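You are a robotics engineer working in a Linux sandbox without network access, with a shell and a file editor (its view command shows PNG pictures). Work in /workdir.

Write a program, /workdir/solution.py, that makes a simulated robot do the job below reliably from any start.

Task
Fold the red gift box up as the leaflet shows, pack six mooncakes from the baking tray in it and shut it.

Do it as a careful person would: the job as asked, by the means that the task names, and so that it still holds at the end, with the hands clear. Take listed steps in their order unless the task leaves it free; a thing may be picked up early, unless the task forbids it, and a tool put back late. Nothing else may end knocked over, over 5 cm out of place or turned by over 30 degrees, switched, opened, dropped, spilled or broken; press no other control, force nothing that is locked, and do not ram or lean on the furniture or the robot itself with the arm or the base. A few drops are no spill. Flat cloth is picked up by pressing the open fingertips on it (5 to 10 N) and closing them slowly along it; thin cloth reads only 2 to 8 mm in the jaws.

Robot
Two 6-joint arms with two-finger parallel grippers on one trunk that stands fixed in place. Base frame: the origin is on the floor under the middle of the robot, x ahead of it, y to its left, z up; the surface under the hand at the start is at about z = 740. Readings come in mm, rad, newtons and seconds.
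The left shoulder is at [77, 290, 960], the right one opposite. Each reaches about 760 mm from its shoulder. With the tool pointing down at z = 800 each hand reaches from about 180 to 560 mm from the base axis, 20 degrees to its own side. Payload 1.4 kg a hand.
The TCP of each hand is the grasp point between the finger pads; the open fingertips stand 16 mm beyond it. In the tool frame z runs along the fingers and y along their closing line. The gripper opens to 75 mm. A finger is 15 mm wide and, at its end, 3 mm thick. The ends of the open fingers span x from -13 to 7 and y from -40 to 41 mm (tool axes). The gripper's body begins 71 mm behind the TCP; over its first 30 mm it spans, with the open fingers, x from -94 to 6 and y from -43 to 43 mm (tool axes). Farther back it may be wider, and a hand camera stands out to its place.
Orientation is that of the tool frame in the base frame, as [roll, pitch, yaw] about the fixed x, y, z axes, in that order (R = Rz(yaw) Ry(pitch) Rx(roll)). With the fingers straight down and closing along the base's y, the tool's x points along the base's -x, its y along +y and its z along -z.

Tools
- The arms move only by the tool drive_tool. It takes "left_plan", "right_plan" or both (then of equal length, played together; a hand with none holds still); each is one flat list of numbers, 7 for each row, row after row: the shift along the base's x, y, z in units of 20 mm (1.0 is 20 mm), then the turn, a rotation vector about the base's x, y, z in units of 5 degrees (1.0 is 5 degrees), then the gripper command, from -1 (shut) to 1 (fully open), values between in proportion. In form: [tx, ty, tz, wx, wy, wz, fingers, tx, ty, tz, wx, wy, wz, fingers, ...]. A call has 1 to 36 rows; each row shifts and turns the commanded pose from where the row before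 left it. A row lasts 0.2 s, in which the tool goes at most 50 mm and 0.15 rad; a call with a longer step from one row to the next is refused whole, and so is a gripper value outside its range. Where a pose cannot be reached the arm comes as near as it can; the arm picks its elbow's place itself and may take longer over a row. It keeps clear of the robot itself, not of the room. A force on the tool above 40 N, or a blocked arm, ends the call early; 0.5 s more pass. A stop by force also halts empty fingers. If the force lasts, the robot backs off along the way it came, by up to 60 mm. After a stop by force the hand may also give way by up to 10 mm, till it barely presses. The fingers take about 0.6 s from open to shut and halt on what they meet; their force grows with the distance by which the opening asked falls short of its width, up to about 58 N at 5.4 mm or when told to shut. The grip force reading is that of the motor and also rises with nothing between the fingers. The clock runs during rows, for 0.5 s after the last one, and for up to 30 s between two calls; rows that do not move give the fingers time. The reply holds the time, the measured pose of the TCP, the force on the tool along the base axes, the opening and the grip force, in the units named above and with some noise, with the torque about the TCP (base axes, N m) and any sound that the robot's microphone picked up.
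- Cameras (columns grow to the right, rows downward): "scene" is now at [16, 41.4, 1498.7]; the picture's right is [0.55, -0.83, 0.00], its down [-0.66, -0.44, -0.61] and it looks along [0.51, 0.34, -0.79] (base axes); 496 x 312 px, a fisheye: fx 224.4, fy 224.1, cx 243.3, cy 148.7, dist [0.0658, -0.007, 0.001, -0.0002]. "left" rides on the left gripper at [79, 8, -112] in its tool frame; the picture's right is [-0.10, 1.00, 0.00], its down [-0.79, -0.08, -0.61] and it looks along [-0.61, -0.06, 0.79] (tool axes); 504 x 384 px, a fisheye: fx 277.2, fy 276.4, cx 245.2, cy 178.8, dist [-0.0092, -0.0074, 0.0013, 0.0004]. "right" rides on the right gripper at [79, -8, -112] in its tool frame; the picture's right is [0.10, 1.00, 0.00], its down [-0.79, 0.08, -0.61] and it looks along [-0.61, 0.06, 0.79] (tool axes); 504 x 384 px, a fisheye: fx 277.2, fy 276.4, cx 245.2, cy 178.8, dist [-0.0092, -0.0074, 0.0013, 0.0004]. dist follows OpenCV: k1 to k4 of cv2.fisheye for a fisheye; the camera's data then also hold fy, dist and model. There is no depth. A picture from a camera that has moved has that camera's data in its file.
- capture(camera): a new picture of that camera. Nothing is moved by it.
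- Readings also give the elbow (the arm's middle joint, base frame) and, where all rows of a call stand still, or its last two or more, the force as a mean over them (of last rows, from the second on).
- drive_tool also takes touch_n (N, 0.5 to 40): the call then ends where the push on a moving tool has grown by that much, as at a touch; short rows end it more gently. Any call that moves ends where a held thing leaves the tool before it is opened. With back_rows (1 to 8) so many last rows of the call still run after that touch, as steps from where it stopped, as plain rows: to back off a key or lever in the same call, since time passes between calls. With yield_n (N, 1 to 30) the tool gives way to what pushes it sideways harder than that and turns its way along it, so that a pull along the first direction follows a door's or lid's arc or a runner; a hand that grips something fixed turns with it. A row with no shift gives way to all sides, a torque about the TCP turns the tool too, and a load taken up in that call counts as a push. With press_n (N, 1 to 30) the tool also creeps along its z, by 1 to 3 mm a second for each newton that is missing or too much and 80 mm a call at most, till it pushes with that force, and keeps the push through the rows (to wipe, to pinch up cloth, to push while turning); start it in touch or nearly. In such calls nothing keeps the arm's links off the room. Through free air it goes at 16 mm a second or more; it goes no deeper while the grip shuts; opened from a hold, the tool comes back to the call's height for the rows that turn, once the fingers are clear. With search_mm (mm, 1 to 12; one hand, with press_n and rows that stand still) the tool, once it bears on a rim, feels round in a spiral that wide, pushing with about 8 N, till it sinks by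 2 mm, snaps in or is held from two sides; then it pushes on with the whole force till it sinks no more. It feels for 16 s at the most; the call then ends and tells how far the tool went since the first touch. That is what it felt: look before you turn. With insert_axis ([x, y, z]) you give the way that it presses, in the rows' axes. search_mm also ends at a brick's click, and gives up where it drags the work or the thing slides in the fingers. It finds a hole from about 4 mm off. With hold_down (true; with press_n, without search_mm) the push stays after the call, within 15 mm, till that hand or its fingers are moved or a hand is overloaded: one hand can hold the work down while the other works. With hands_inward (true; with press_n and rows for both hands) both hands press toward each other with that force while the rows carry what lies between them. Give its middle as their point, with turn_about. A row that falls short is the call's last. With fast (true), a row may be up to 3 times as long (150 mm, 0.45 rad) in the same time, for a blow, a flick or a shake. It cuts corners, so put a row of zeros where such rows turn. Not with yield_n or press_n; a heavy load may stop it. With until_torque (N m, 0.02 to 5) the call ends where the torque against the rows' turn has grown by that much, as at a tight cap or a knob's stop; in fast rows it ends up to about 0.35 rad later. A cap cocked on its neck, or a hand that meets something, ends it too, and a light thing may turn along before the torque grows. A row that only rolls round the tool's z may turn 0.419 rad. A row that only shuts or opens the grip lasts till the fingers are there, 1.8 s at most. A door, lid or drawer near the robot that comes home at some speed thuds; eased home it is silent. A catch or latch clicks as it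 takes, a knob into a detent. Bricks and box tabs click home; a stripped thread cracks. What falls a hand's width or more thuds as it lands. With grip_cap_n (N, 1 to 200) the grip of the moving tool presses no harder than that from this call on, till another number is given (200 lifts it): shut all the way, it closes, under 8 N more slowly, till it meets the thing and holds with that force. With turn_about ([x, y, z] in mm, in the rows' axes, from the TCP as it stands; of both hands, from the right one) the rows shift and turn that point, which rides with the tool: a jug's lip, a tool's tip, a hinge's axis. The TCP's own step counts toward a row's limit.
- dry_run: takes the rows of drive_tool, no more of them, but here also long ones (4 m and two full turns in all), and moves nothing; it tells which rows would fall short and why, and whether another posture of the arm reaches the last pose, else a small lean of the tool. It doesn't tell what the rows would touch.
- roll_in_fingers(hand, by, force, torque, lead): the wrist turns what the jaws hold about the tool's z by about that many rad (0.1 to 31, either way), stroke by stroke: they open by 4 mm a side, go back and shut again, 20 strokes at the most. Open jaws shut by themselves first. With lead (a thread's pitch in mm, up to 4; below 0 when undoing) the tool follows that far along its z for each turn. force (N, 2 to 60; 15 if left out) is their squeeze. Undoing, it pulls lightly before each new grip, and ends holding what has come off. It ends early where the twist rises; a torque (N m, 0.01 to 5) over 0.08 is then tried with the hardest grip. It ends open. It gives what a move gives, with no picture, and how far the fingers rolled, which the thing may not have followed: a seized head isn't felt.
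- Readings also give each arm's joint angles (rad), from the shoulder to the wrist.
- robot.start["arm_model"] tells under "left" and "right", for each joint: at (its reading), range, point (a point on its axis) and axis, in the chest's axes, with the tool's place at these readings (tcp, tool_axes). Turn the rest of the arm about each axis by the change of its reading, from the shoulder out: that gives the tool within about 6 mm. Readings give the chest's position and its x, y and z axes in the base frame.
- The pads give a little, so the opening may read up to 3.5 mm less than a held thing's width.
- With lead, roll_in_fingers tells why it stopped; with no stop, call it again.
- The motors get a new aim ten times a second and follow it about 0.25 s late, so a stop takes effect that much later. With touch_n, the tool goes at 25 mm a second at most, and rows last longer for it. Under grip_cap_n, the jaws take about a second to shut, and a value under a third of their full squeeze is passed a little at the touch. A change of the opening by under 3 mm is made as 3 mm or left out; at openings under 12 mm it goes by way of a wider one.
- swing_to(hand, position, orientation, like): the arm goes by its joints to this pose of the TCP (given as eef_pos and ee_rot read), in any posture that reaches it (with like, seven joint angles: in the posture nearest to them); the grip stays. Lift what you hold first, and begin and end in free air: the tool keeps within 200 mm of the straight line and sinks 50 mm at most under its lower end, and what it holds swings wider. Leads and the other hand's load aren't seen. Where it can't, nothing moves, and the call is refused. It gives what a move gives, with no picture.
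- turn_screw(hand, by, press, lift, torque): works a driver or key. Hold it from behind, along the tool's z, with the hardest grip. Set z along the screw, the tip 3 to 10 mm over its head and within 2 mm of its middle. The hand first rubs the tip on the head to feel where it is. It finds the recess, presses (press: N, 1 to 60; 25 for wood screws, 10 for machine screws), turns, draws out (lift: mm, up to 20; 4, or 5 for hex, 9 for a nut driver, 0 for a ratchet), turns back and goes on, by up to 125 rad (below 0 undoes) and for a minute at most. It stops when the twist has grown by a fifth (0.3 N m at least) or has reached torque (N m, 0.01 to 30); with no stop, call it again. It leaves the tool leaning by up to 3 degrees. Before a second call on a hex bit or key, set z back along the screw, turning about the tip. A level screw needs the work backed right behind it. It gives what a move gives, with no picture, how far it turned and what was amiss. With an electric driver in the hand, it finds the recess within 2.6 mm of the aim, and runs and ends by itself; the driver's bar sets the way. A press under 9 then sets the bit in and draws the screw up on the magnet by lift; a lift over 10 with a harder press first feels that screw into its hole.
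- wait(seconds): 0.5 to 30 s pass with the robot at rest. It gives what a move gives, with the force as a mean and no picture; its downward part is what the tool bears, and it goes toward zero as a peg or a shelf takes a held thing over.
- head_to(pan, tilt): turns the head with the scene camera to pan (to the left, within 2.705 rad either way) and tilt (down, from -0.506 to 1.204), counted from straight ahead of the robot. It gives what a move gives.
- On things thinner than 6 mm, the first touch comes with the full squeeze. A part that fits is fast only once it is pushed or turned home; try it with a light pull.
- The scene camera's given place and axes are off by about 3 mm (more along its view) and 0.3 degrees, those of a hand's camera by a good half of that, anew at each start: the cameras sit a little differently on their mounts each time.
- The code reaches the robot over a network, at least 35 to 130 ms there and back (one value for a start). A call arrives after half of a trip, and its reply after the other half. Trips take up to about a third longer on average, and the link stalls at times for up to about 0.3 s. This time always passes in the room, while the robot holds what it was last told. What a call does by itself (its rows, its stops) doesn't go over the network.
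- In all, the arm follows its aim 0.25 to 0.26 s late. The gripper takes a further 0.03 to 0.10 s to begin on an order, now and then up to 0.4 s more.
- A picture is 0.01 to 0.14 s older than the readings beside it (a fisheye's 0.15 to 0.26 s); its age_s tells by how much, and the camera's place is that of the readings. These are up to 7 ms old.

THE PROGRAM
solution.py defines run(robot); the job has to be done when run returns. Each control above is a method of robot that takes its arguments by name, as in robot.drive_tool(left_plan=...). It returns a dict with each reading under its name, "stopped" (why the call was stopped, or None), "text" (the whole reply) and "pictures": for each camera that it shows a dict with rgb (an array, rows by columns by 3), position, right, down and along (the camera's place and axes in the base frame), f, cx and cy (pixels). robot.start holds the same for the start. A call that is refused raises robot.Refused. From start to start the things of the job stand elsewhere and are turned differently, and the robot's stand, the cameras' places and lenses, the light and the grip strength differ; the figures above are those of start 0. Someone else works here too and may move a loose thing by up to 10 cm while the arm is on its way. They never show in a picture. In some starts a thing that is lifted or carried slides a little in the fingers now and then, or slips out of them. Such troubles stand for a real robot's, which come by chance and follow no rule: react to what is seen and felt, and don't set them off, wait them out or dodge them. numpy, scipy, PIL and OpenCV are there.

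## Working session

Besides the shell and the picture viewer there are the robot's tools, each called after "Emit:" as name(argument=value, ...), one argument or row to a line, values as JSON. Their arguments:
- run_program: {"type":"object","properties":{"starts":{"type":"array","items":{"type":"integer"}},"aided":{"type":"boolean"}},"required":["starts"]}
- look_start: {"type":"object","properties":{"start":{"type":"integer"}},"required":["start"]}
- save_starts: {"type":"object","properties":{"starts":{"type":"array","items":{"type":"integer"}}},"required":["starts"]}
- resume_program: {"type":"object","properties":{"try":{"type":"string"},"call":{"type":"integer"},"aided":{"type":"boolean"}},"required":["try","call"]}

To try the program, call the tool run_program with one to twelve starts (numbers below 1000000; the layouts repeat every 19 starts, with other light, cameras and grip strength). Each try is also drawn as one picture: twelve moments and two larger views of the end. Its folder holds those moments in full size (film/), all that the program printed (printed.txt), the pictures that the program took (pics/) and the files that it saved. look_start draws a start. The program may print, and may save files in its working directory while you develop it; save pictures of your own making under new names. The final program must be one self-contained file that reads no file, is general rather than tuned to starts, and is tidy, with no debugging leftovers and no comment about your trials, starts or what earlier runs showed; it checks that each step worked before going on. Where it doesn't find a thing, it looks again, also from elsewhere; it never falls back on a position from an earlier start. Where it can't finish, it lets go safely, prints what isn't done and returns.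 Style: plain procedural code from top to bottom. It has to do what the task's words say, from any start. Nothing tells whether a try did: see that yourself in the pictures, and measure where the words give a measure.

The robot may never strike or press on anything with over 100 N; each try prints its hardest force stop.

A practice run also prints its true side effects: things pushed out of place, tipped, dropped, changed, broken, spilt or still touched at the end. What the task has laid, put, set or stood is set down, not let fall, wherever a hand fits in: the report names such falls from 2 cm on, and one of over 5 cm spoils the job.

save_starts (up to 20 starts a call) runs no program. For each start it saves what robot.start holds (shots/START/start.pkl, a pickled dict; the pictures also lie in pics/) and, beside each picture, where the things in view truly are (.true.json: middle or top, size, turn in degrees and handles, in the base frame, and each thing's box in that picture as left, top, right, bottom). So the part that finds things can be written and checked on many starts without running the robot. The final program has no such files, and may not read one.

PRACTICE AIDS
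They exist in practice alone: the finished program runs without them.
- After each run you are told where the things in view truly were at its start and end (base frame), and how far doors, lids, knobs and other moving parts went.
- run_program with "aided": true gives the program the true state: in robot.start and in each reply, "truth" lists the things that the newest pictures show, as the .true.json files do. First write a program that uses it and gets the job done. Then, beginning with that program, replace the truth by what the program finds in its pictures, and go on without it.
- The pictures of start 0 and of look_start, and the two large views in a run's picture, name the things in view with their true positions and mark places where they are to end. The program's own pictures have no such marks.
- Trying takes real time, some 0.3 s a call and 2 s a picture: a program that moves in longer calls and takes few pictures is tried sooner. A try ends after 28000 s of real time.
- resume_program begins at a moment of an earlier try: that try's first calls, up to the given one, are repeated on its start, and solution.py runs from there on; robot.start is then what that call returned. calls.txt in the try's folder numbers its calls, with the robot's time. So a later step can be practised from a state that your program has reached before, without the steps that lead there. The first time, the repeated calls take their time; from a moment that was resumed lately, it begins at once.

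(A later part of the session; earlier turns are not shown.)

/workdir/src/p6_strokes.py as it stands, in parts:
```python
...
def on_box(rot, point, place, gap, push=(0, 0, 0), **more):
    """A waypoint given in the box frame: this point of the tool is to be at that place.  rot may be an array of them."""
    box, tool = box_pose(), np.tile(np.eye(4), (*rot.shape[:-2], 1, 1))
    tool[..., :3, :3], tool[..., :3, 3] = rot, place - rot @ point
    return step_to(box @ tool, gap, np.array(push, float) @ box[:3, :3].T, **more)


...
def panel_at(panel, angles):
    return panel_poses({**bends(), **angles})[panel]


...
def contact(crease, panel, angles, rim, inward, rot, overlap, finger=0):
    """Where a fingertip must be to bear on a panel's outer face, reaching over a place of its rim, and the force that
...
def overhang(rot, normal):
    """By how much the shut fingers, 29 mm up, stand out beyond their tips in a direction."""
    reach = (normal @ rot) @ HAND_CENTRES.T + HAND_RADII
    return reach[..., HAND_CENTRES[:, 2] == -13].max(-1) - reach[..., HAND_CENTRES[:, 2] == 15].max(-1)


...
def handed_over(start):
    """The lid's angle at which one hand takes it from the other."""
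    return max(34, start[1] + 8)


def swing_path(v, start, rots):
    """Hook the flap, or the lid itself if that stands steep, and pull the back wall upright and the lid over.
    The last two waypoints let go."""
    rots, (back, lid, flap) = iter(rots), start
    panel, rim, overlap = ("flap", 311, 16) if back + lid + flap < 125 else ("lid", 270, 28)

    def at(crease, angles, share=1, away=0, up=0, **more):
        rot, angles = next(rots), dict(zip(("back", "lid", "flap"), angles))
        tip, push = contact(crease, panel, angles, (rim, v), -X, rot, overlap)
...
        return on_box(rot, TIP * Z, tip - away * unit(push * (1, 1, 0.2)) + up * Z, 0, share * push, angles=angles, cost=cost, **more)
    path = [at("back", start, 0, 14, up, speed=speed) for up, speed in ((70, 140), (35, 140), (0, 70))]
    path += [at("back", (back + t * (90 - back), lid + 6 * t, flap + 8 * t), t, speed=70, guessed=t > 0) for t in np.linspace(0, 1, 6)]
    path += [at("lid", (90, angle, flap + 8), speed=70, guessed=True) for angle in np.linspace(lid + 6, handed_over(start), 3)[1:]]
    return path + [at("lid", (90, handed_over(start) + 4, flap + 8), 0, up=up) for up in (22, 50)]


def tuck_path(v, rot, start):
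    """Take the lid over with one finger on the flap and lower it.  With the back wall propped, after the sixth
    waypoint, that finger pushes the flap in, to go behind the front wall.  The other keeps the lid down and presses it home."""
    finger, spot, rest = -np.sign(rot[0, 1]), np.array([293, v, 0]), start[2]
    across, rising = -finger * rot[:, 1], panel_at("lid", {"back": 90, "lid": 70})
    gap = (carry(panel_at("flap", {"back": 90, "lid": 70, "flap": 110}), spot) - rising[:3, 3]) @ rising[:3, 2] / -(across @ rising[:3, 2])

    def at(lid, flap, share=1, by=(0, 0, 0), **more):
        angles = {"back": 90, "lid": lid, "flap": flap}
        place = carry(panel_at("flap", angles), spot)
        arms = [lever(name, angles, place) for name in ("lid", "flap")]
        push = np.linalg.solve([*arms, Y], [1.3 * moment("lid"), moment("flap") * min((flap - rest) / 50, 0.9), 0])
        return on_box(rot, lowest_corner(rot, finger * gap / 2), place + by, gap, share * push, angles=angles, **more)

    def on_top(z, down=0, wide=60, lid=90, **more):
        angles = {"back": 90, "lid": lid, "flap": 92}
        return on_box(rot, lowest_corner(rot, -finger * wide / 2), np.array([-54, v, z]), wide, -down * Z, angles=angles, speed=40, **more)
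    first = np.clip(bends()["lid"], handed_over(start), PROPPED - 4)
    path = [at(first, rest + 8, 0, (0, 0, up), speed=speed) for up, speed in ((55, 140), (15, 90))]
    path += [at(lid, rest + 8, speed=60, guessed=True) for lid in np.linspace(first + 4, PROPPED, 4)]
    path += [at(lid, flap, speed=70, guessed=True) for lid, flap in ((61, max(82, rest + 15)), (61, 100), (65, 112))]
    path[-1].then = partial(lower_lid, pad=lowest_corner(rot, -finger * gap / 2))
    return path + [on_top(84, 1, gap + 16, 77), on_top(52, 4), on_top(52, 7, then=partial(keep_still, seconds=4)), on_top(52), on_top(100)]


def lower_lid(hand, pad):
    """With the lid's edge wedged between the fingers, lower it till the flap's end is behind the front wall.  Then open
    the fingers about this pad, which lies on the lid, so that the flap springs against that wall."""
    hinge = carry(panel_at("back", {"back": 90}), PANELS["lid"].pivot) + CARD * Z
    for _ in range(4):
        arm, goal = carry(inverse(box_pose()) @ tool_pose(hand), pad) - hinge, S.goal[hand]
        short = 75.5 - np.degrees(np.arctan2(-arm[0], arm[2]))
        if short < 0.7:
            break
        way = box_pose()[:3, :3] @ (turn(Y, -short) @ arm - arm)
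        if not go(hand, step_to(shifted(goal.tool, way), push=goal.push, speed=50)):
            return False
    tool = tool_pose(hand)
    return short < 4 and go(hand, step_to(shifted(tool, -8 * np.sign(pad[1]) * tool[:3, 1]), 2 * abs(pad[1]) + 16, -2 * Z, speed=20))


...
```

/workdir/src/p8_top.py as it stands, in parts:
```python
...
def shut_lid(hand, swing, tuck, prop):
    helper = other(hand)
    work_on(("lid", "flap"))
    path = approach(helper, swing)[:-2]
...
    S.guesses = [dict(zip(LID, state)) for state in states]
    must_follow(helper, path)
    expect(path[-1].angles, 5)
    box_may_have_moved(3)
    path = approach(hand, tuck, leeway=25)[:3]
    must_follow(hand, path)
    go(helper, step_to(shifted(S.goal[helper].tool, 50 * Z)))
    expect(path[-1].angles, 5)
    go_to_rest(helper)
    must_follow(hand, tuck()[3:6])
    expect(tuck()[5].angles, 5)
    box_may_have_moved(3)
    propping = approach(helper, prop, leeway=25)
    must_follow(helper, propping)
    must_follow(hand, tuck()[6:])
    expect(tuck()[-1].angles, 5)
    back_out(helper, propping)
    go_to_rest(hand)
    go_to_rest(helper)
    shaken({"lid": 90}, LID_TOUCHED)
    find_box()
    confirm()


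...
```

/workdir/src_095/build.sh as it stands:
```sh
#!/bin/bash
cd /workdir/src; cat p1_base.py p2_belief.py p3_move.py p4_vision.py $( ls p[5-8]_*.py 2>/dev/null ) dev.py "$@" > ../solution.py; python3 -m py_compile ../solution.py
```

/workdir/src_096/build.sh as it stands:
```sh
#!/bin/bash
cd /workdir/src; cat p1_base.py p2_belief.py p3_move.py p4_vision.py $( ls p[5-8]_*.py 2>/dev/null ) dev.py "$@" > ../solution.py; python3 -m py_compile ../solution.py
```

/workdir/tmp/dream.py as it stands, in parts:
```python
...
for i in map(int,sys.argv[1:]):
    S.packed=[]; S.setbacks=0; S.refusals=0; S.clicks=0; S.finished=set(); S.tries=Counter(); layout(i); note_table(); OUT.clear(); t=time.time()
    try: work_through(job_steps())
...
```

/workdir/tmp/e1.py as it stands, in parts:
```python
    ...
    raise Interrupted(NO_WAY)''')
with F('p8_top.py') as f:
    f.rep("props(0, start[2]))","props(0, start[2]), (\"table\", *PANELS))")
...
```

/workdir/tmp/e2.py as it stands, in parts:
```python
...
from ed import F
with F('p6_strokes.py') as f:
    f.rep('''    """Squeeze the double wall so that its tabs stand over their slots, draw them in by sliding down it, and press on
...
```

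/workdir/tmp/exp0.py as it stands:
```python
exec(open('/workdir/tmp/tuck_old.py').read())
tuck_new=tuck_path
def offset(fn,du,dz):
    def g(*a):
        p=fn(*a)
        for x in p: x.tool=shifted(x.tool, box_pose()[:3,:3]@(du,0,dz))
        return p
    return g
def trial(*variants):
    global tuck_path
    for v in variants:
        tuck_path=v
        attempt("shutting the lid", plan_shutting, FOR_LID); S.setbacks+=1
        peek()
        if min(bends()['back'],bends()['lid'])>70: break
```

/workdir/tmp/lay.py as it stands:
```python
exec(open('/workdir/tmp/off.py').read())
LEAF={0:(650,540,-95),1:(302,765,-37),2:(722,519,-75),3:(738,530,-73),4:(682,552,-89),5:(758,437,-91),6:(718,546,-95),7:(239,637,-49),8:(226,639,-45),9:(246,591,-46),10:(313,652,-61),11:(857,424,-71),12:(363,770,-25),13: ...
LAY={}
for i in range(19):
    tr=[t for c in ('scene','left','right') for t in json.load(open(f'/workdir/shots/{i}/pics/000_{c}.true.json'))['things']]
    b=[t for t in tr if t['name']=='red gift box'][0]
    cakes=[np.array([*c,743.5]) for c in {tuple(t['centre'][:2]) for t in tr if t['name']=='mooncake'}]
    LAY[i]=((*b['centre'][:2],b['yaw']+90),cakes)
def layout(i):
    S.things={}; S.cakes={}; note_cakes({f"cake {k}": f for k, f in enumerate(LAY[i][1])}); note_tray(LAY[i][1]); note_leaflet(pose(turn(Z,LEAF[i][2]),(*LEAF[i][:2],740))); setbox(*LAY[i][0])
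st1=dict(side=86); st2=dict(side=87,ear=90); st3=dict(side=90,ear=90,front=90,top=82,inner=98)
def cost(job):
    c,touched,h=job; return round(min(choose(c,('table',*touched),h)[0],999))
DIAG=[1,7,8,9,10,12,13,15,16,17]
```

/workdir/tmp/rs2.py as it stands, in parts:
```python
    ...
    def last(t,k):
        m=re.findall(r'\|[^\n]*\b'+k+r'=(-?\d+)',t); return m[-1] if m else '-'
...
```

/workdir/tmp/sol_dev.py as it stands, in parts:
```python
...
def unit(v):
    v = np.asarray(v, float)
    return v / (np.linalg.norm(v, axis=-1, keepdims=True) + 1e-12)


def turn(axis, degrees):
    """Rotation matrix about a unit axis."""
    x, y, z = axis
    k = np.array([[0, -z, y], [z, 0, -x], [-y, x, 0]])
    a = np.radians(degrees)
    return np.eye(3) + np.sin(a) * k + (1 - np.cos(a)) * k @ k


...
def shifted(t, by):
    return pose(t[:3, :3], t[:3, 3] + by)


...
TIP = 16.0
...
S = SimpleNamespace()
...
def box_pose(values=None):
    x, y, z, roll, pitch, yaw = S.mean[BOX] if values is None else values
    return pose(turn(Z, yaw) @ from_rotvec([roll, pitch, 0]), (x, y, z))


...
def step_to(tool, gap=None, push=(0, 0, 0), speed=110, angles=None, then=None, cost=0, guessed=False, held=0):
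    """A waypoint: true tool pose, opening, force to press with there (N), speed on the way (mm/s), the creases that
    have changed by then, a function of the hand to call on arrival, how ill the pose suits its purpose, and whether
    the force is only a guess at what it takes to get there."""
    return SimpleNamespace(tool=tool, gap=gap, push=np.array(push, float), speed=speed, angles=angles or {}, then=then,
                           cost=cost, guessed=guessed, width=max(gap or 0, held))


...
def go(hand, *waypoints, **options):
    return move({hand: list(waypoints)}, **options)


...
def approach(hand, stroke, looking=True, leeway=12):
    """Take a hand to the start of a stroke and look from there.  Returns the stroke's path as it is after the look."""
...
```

Emit:
resume_program(
  try="096_start51",
  call=620,
  aided=true,
)

```text
start 51: the program ran to its end; ended at 1485 s after 56 calls; force stops 0; side effects: none; picture: runs/103_start51/film.png
truly, at the start (base frame, mm): red gift box middle [252.0, 163.0, 741.0], turned -54.0 degrees; mooncake middle [496.0, -74.0, 756.0], turned -81.0 degrees; red gift box inside top [254.0, 164.0, 743.0], turned -54.0 degrees; mooncake middle [443.0, -133.0, 756.0], turned -98.0 degrees; mooncake middle [503.0, -187.0, 756.0], turned -132.0 degrees; mooncake middle [383.0, -80.0, 756.0], turned -64.0 degrees; mooncake middle [556.0, -127.0, 756.0], turned -115.0 degrees; mooncake middle [437.0, -20.0, 756.0], turned -47.0 degrees; red gift box back wall middle [335.0, 222.0, 741.0], turned to -0.0 degrees (shut 90.0, open 0.0); red gift box right back ear middle [408.0, 119.0, 741.0], turned to 0.0 degrees (shut 90.0, open 0.0); red gift box lid middle [413.0, 278.0, 741.0], turned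 to 0.0 degrees (shut 90.0, open 0.0); red gift box right side middle [326.0, 60.0, 741.0], turned to 0.0 degrees (shut 90.0, open 0.0); baking tray middle [470.0, -104.0, 746.0], turned 48.0 degrees; red gift box right lid wing middle [483.0, 186.0, 741.0], turned to 0.0 degrees (shut 90.0, open 0.0); red gift box left back ear middle [261.0, 324.0, 741.0], turned to 0.0 degrees (shut 90.0, open 0.0); red gift box left lid wing middle [348.0, 374.0, 741.0], turned to 0.0 degrees (shut 90.0, open 0.0)
truly, at the end (base frame, mm): red gift box inside top [327.0, 126.0, 743.0], turned -43.0 degrees; red gift box left lid wing middle [259.0, 191.0, 772.0], turned to 100.6 degrees (shut 90.0, open 0.0); red gift box left side middle [251.0, 193.0, 766.0], turned to 90.2 degrees (shut 90.0, open 0.0); gift box leaflet middle [282.0, 681.0, 873.0], turned -57.0 degrees; red gift box back wall middle [378.0, 182.0, 766.0], turned to 87.5 degrees (shut 90.0, open 0.0); red gift box lid middle [330.0, 130.0, 790.0], turned to 92.9 degrees (shut 90.0, open 0.0); baking tray middle [471.0, -106.0, 746.0], turned 48.0 degrees; red gift box wall top middle [276.0, 70.0, 791.0], turned to 81.0 degrees (shut 90.0, open 0.0); red gift box lid flap middle [281.0, 76.0, 769.0], turned to 86.8 degrees (shut 90.0, open 0.0); red gift box inner wall middle [278.0, 73.0, 767.0], turned to 98.1 degrees (shut 90.0, open 0.0); red gift box front wall middle [273.0, 68.0, 766.0], turned to 89.5 degrees (shut 90.0, open 0.0); red gift box right lid wing middle [397.0, 64.0, 772.0], turned to 101.4 degrees (shut 90.0, open 0.0); red gift box right side middle [400.0, 56.0, 766.0], turned to 89.9 degrees (shut 90.0, open 0.0)
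truly, parts that move: red gift box back wall turns from 90 (shut) to 0 (open) degrees: -0 at the start, -0 to 90.5 on the way, 87.5 at the end; red gift box right back ear turns from 90 (shut) to 0 (open) degrees: 0 at the start, 0 to 90 on the way, 89.4 at the end; red gift box lid turns from 90 (shut) to 0 (open) degrees: 0 at the start, 0 to 93 on the way, 92.9 at the end; red gift box right side turns from 90 (shut) to 0 (open) degrees: 0 at the start, 0 to 89.9 on the way, 89.9 at the end; red gift box right lid wing turns from 90 (shut) to 0 (open) degrees: 0 at the start, 0 to 101.5 on the way, 101.4 at the end; red gift box left back ear turns from 90 (shut) to 0 (open) degrees: 0 at the start, 0 to 90 on the way, 89.4 at the end; red gift box left lid wing turns from 90 (shut) to 0 (open) degrees: 0 at the start, 0 to 100.7 on the way, 100.6 at the end; red gift box lid flap turns from 90 (shut) to 0 (open) degrees: 49.7 at the start, 49.7 to 119.2 on the way, 86.8 at the end
```

```bash
cd /workdir; d=$(ls runs | sort -n | tail -1); python3 tmp/tuck.py $d | sed -E 's/; l\([^;]*//g; s/,[0-9]+,[0-9]+,0;/;/g'; tail -2 runs/$d/log.txt | cut -c1-200
```

```text
-- 103_start51
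look err [-1.3 -0.1  0.7] flap=58/62; r(-58,101)e(-3,-4) 90/64/77 @326; r(-51,96)e(-4,-8) 90/65/96 @326; r(-47,91)e(-4,-6) 90/66/108 @326; r(-44,83)e(3,-2) 90/70/119 @326; r(-45,80)e(4,2) 90/71/119 @326; r(-45,79)e(5,4) 90/72/119 @326; r(-45,77)e(5,4) 90/73/119 @326; r(-55,72)e(-2,-2) 90/76/97 @326; r(-81,74)e(3,4) 90/78/97 @326; r(-95,38)e(-7,1) 90/93/87 @326; r(-95,38)e(-7,2) 90/93/87 @326; r(-90,40)e(-2,4) 90/93/87 @326; r(-90,85)e(-2,1) 90/93/87 @326; r(-350,246)e(-3,2) 88/93/- @325; look err [ 0.9 -0.2  0.2] lid=97/93 flap=92/87
peek box=[325 124 741  47   0]
FINISHED
```

```bash
cd /workdir/src; python3 - <<'E'
import sys,re; sys.path.insert(0,'/workdir/tmp'); from ed import F
with F('p6_strokes.py') as f:
    f.rep("""    for _ in range(4):
        arm, goal =""","""    for gain in (1, 1.5, 2, 2, 0):
        arm, goal =""")
    f.rep("""        if short < 0.7:
            break
        way = box_pose()[:3, :3] @ (turn(Y, -short) @ arm - arm)""","""        if short < 0.7 or not gain:
            break
        way = gain * box_pose()[:3, :3] @ (turn(Y, -short) @ arm - arm)""")
E
./build.sh; cd ..; cat > tmp/exp.py <<'E'
exec(open('/workdir/tmp/exp0.py').read()); S.stepwise=0
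def spoilt(*a):
    p=tuck_new(*a); return p[:6]+p[9:]
trial(spoilt, offset(tuck_new,5,5), tuck_new)
E
```

```text
(no output)
```

Emit:
resume_program(
  try="096_start48",
  call=655,
  aided=true,
)

```text
start 48: the program ran to its end; ended at 1592 s after 64 calls; force stops 0; side effects: none; picture: runs/104_start48/film.png
truly, at the start (base frame, mm): red gift box middle [348.0, 223.0, 741.0], turned -72.0 degrees; mooncake middle [584.0, 12.0, 756.0], turned -59.0 degrees; red gift box inside top [350.0, 223.0, 743.0], turned -72.0 degrees; mooncake middle [612.0, -165.0, 756.0], turned -144.0 degrees; mooncake middle [677.0, -118.0, 756.0], turned -127.0 degrees; mooncake middle [630.0, -53.0, 756.0], turned -93.0 degrees; mooncake middle [565.0, -100.0, 756.0], turned -110.0 degrees; mooncake middle [519.0, -35.0, 756.0], turned -76.0 degrees; red gift box right front ear middle [290.0, 71.0, 741.0], turned to -0.0 degrees (shut 90.0, open 0.0); red gift box front wall middle [252.0, 191.0, 741.0], turned to -0.0 degrees (shut 90.0, open 0.0); red gift box right side middle [388.0, 103.0, 741.0], turned to 0.0 degrees (shut 90.0, open 0.0); red gift box wall top middle [226.0, 182.0, 741.0], turned to -0.0 degrees (shut 90.0, open 0.0); red gift box inner wall middle [200.0, 174.0, 741.0], turned to -0.0 degrees (shut 90.0, open 0.0); red gift box right back ear middle [483.0, 134.0, 741.0], turned to 0.0 degrees (shut 90.0, open 0.0); red gift box back wall middle [444.0, 254.0, 741.0], turned to -0.0 degrees (shut 90.0, open 0.0); red gift box left front ear middle [212.0, 310.0, 741.0], turned to -0.0 degrees (shut 90.0, open 0.0)
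truly, at the end (base frame, mm): red gift box middle [336.0, 61.0, 741.0], turned -25.0 degrees; mooncake middle [270.0, 61.0, 755.0], turned 15.0 degrees; red gift box inside top [337.0, 63.0, 743.0], turned -25.0 degrees; mooncake middle [302.0, 119.0, 755.0], turned -52.0 degrees; mooncake middle [373.0, 13.0, 755.0], turned 13.0 degrees; mooncake middle [350.0, 91.0, 755.0], turned 24.0 degrees; mooncake middle [400.0, 68.0, 755.0], turned -108.0 degrees; mooncake middle [321.0, 38.0, 755.0], turned -16.0 degrees; red gift box left lid wing middle [281.0, 163.0, 847.0], turned to 101.4 degrees (shut 90.0, open 0.0); gift box leaflet middle [318.0, 655.0, 873.0], turned -56.0 degrees; red gift box lid flap middle [358.0, 108.0, 932.0], turned to 28.4 degrees (shut 90.0, open 0.0); red gift box lid middle [373.0, 139.0, 849.0], turned to 54.2 degrees (shut 90.0, open 0.0); red gift box left back ear middle [301.0, 160.0, 766.0], turned to 87.6 degrees (shut 90.0, open 0.0); red gift box back wall middle [376.0, 144.0, 761.0], turned to 52.2 degrees (shut 90.0, open 0.0); red gift box wall top middle [305.0, -5.0, 791.0], turned to 80.8 degrees (shut 90.0, open 0.0); red gift box left side middle [245.0, 105.0, 766.0], turned to 90.5 degrees (shut 90.0, open 0.0)
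truly, parts that move: red gift box right front ear turns from 90 (shut) to 0 (open) degrees: -0 at the start, -0 to -0 on the way, -0 at the end; red gift box front wall turns from 90 (shut) to 0 (open) degrees: -0 at the start, -0 to 89.5 on the way, 89.5 at the end; red gift box right side turns from 90 (shut) to 0 (open) degrees: 0 at the start, 0 to 0 on the way, 0 at the end; red gift box wall top turns from 90 (shut) to 0 (open) degrees: -0 at the start, -0 to 80.8 on the way, 80.8 at the end; red gift box inner wall turns from 90 (shut) to 0 (open) degrees: -0 at the start, -0 to 98.2 on the way, 98.2 at the end; red gift box right back ear turns from 90 (shut) to 0 (open) degrees: 0 at the start, 0 to 101.9 on the way, 87.2 at the end; red gift box back wall turns from 90 (shut) to 0 (open) degrees: -0 at the start, -0 to 90.5 on the way, 52.2 at the end; red gift box left front ear turns from 90 (shut) to 0 (open) degrees: -0 at the start, -0 to -0 on the way, -0 at the end
Broken off while shutting the lid: a panel has moved.
Broken off while shutting the lid: the box has moved.
```

```bash
cd /workdir; d=$(ls runs | sort -n | tail -1); K=0 python3 tmp/tuck.py $d | tail -n +3 | sed -E 's/,[0-9]+,[0-9]+,0;/;/g'; grep -E "peek|TROUBLE|MOVE|place" runs/$d/log.txt | cut -c1-200
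```

```text
-- 104_start48
look err [-0.2  0.7  0.1] ; TROUBLE a panel has moved; look err [0.3 0.6 0.2] 
-- 104_start48
look err [ 0.1  0.6 -0. ] ; l(77,154)e(-2,-1) 52/54/33 @362; l(56,155)e(0,3) 58/57/33 @362; l(35,147)e(-1,1) 60/62/33 @361; l(12,143)e(-3,6) 61/62/33 @354; l(-7,137)e(-6,12) 61/62/33 @344; l(-2,131)e(-6,10) 62/62/33 @344; l(-21,123)e(-8,16) 62/62/33 @336; l(-16,117)e(-7,9) 62/62/33 @336; l(-16,115)e(-4,8) 63/61/33 @336; l(-18,114)e(-4,6) 63/61/33 @336; l(-21,113)e(-4,6) 63/61/33 @336; r(-64,184)e(-6,-4) 63/61/23 @336; look err [ 26.1  49.6 -19. ] back=90/63 flap=43/23; look err [-0.2  0.2 -0.6] back=59/63 lid=53/61 flap=60/23; TROUBLE the box has moved; r(-32,234)e(0,-2) 63/61/28 @336; r(-360,242)e(-1,-2) 64/61/28 @336; look err [ 0.1  0.2 -0.5] 
peek box=[362 110 741  46   0]
TROUBLE a panel has moved
peek box=[362 110 741  46   0]
TROUBLE the box has moved
peek box=[336  61 741  65   0]
```

```bash
cd /workdir/src; python3 - <<'E'
import sys,re; sys.path.insert(0,'/workdir/tmp'); from ed import F
with F('p6_strokes.py') as f:
    f.cut('''def swing_path''','''def tuck_path''','''def swing_path(v, start, rots):
    """Hook the flap, and pull the back wall upright and the lid over.  A lid that is creased already would bend too soon
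    and land its wings on the back ears, so it is pushed just above its crease.  The last two waypoints let go."""
    rots, (back, lid, flap) = iter(rots), start
    creased = lid > 22

    def at(crease, angles, share=1, away=0, up=0, **more):
        rot, angles = next(rots), dict(zip(("back", "lid", "flap"), angles))
        panel, rim = ("lid", (160, 0)) if creased else ("flap", (311, v))
        tip, push = contact("back" if creased else crease, panel, angles, rim, -X, rot, 16)
        cost = (np.maximum(overhang(rot, panel_at(panel, angles)[:3, 2]) + 3, 0) / (1.8 if creased or angles["lid"] > 25 else 7)) ** 2
        return on_box(rot, TIP * Z, tip - away * unit(push * (1, 1, 0.2)) + up * Z, 0, share * push, angles=angles, cost=cost, **more)
    path = [at("back", start, 0, 14 + creased * up / 4, up, speed=speed) for up, speed in ((70, 140), (35, 140), (0, 70))]
    path += [at("back", (back + t * (90 - back), lid + 6 * t, flap + 8 * t), t, speed=70, guessed=t > 0) for t in np.linspace(0, 1, 6)]
    path += [at("lid", (90, angle, flap + 8), speed=70, guessed=True) for angle in np.linspace(lid + 6, handed_over(start), 3)[1:]]
    return path + [at("lid", (90, handed_over(start) + 4, flap + 8), 0, creased * up, up) for up in (22, 50)]


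''')
with F('p8_top.py') as f:
    f.rep("go(helper, step_to(shifted(S.goal[helper].tool, 50 * Z)))","go(helper, step_to(shifted(S.goal[helper].tool, letting_go)))")
    f.rep("""    path = approach(helper, swing)[:-2]
""","""    *path, _, last = approach(helper, swing)
    letting_go = (last.tool - path[-1].tool)[:3, 3]
""")
E
./build.sh; cd ..; cat > tmp/exp.py <<'E'
exec(open('/workdir/tmp/exp0.py').read()); S.stepwise=0
def spoilt(*a):
    p=tuck_new(*a); p[8].then=None; return p[:9]+[p[5]]
trial(spoilt, offset(tuck_new,5,5), tuck_new)
E
grep -n "letting_go" -B2 -A2 src/p8_top.py | head -20
```

```text
116-    work_on(("lid", "flap"))
117-    *path, _, last = approach(helper, swing)
118:    letting_go = (last.tool - path[-1].tool)[:3, 3]
119-    states = [[bends()[name] for name in LID], (50, 20, 60), (50, 35, 75), (50, 50, 60), (70, 45, 75)]
120-    S.guesses = [dict(zip(LID, state)) for state in states]
--
124-    path = approach(hand, tuck, leeway=25)[:3]
125-    must_follow(hand, path)
126:    go(helper, step_to(shifted(S.goal[helper].tool, letting_go)))
127-    expect(path[-1].angles, 5)
128-    go_to_rest(helper)
```

```bash
cd /workdir; cat > tmp/exp.py <<'E'
exec(open('/workdir/tmp/exp0.py').read()); S.stepwise=0
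def spoilt(*a):
    p=tuck_new(*a); return p[:6]+p[9:]
trial(spoilt, tuck_new, tuck_new, tuck_new)
E
```

```text
(no output)
```

Emit:
resume_program(
  try="096_start48",
  call=655,
  aided=true,
)

```text
start 48: the program ran to its end; ended at 1599 s after 66 calls; force stops 0; side effects: none; picture: runs/105_start48/film.png
truly, at the start (base frame, mm): red gift box middle [348.0, 223.0, 741.0], turned -72.0 degrees; mooncake middle [584.0, 12.0, 756.0], turned -59.0 degrees; red gift box inside top [350.0, 223.0, 743.0], turned -72.0 degrees; mooncake middle [612.0, -165.0, 756.0], turned -144.0 degrees; mooncake middle [677.0, -118.0, 756.0], turned -127.0 degrees; mooncake middle [630.0, -53.0, 756.0], turned -93.0 degrees; mooncake middle [565.0, -100.0, 756.0], turned -110.0 degrees; mooncake middle [519.0, -35.0, 756.0], turned -76.0 degrees; red gift box right front ear middle [290.0, 71.0, 741.0], turned to -0.0 degrees (shut 90.0, open 0.0); red gift box front wall middle [252.0, 191.0, 741.0], turned to -0.0 degrees (shut 90.0, open 0.0); red gift box right side middle [388.0, 103.0, 741.0], turned to 0.0 degrees (shut 90.0, open 0.0); red gift box wall top middle [226.0, 182.0, 741.0], turned to -0.0 degrees (shut 90.0, open 0.0); red gift box inner wall middle [200.0, 174.0, 741.0], turned to -0.0 degrees (shut 90.0, open 0.0); red gift box right back ear middle [483.0, 134.0, 741.0], turned to 0.0 degrees (shut 90.0, open 0.0); red gift box back wall middle [444.0, 254.0, 741.0], turned to -0.0 degrees (shut 90.0, open 0.0); red gift box left front ear middle [212.0, 310.0, 741.0], turned to -0.0 degrees (shut 90.0, open 0.0)
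truly, at the end (base frame, mm): red gift box middle [345.0, 92.0, 741.0], turned -45.0 degrees; mooncake middle [282.0, 115.0, 755.0], turned -5.0 degrees; red gift box inside top [346.0, 93.0, 743.0], turned -45.0 degrees; mooncake middle [331.0, 157.0, 755.0], turned -71.0 degrees; mooncake middle [363.0, 35.0, 755.0], turned -7.0 degrees; mooncake middle [367.0, 116.0, 755.0], turned 5.0 degrees; mooncake middle [407.0, 78.0, 755.0], turned -127.0 degrees; mooncake middle [322.0, 75.0, 755.0], turned -36.0 degrees; red gift box left lid wing middle [327.0, 206.0, 847.0], turned to 101.4 degrees (shut 90.0, open 0.0); gift box leaflet middle [318.0, 655.0, 873.0], turned -56.0 degrees; red gift box lid flap middle [380.0, 128.0, 931.0], turned to 29.4 degrees (shut 90.0, open 0.0); red gift box left back ear middle [345.0, 197.0, 766.0], turned to 87.6 degrees (shut 90.0, open 0.0); red gift box lid middle [405.0, 153.0, 849.0], turned to 54.5 degrees (shut 90.0, open 0.0); red gift box left side middle [273.0, 164.0, 766.0], turned to 90.5 degrees (shut 90.0, open 0.0); red gift box back wall middle [410.0, 157.0, 761.0], turned to 52.4 degrees (shut 90.0, open 0.0); red gift box right lid wing middle [459.0, 73.0, 846.0], turned to 99.6 degrees (shut 90.0, open 0.0)
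truly, parts that move: red gift box right front ear turns from 90 (shut) to 0 (open) degrees: -0 at the start, -0 to 89.6 on the way, 89.6 at the end; red gift box front wall turns from 90 (shut) to 0 (open) degrees: -0 at the start, -0 to 89.5 on the way, 89.5 at the end; red gift box right side turns from 90 (shut) to 0 (open) degrees: 0 at the start, 0 to 90 on the way, 90 at the end; red gift box wall top turns from 90 (shut) to 0 (open) degrees: -0 at the start, -0 to 80.8 on the way, 80.8 at the end; red gift box inner wall turns from 90 (shut) to 0 (open) degrees: -0 at the start, -0 to 98.2 on the way, 98.2 at the end; red gift box right back ear turns from 90 (shut) to 0 (open) degrees: 0 at the start, 0 to 89.4 on the way, 87.2 at the end; red gift box back wall turns from 90 (shut) to 0 (open) degrees: -0 at the start, -0 to 90.5 on the way, 52.4 at the end; red gift box left front ear turns from 90 (shut) to 0 (open) degrees: -0 at the start, -0 to -0 on the way, -0 at the end
Broken off while shutting the lid: a panel has moved.
Broken off while shutting the lid: the box has moved.
Broken off while shutting the lid: a panel has moved.
```

```bash
cd /workdir; d=$(ls runs | sort -n | tail -1); K=0 python3 tmp/tuck.py $d | tail -n +3 | sed -E 's/,[0-9]+,[0-9]+,0;/;/g' | cut -c1-1500; grep -E "peek|TROUBLE|MOVE|place" runs/$d/log.txt | cut -c1-200 | head -12
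```

```text
-- 105_start48
look err [ 0.3  1.7 -0.1] flap=37/29; TROUBLE a panel has moved; look err [0.7 1.5 0.1] flap=37/29
-- 105_start48
look err [ 0.7  1.4 -0. ] flap=36/29; l(104,57)e(1,-2) 52/55/29 @360; l(96,60)e(0,-3) 60/56/29 @360; l(86,62)e(0,-4) 68/58/29 @360; l(78,62)e(0,-5) 69/58/29 @356; l(72,64)e(4,-3) 70/58/29 @352; l(63,63)e(4,-2) 70/58/29 @346; l(63,63)e(4,-1) 70/58/29 @346; l(62,63)e(3,-1) 70/58/29 @346; r(-56,187)e(2,0) 71/58/29 @345; look err [15.7 16.4  1. ] back=90/71 flap=45/29; look err [-0.1  0.6 -0.5] flap=45/29; TROUBLE the box has moved; r(-54,236)e(-1,-3) 72/58/29 @345; r(-323,242)e(-1,-2) 73/58/29 @345; look err [-0.3  1.  -0.3] flap=60/29
-- 105_start48
look err [-0.4  1.2 -0.6] ; TROUBLE a panel has moved; look err [-0.1  1.1 -0.4] 
peek box=[360 108 741  46   0]
TROUBLE a panel has moved
peek box=[360 108 741  46   0]
TROUBLE the box has moved
peek box=[345  92 741  45   0]
TROUBLE a panel has moved
peek box=[345  92 741  45   0]
```

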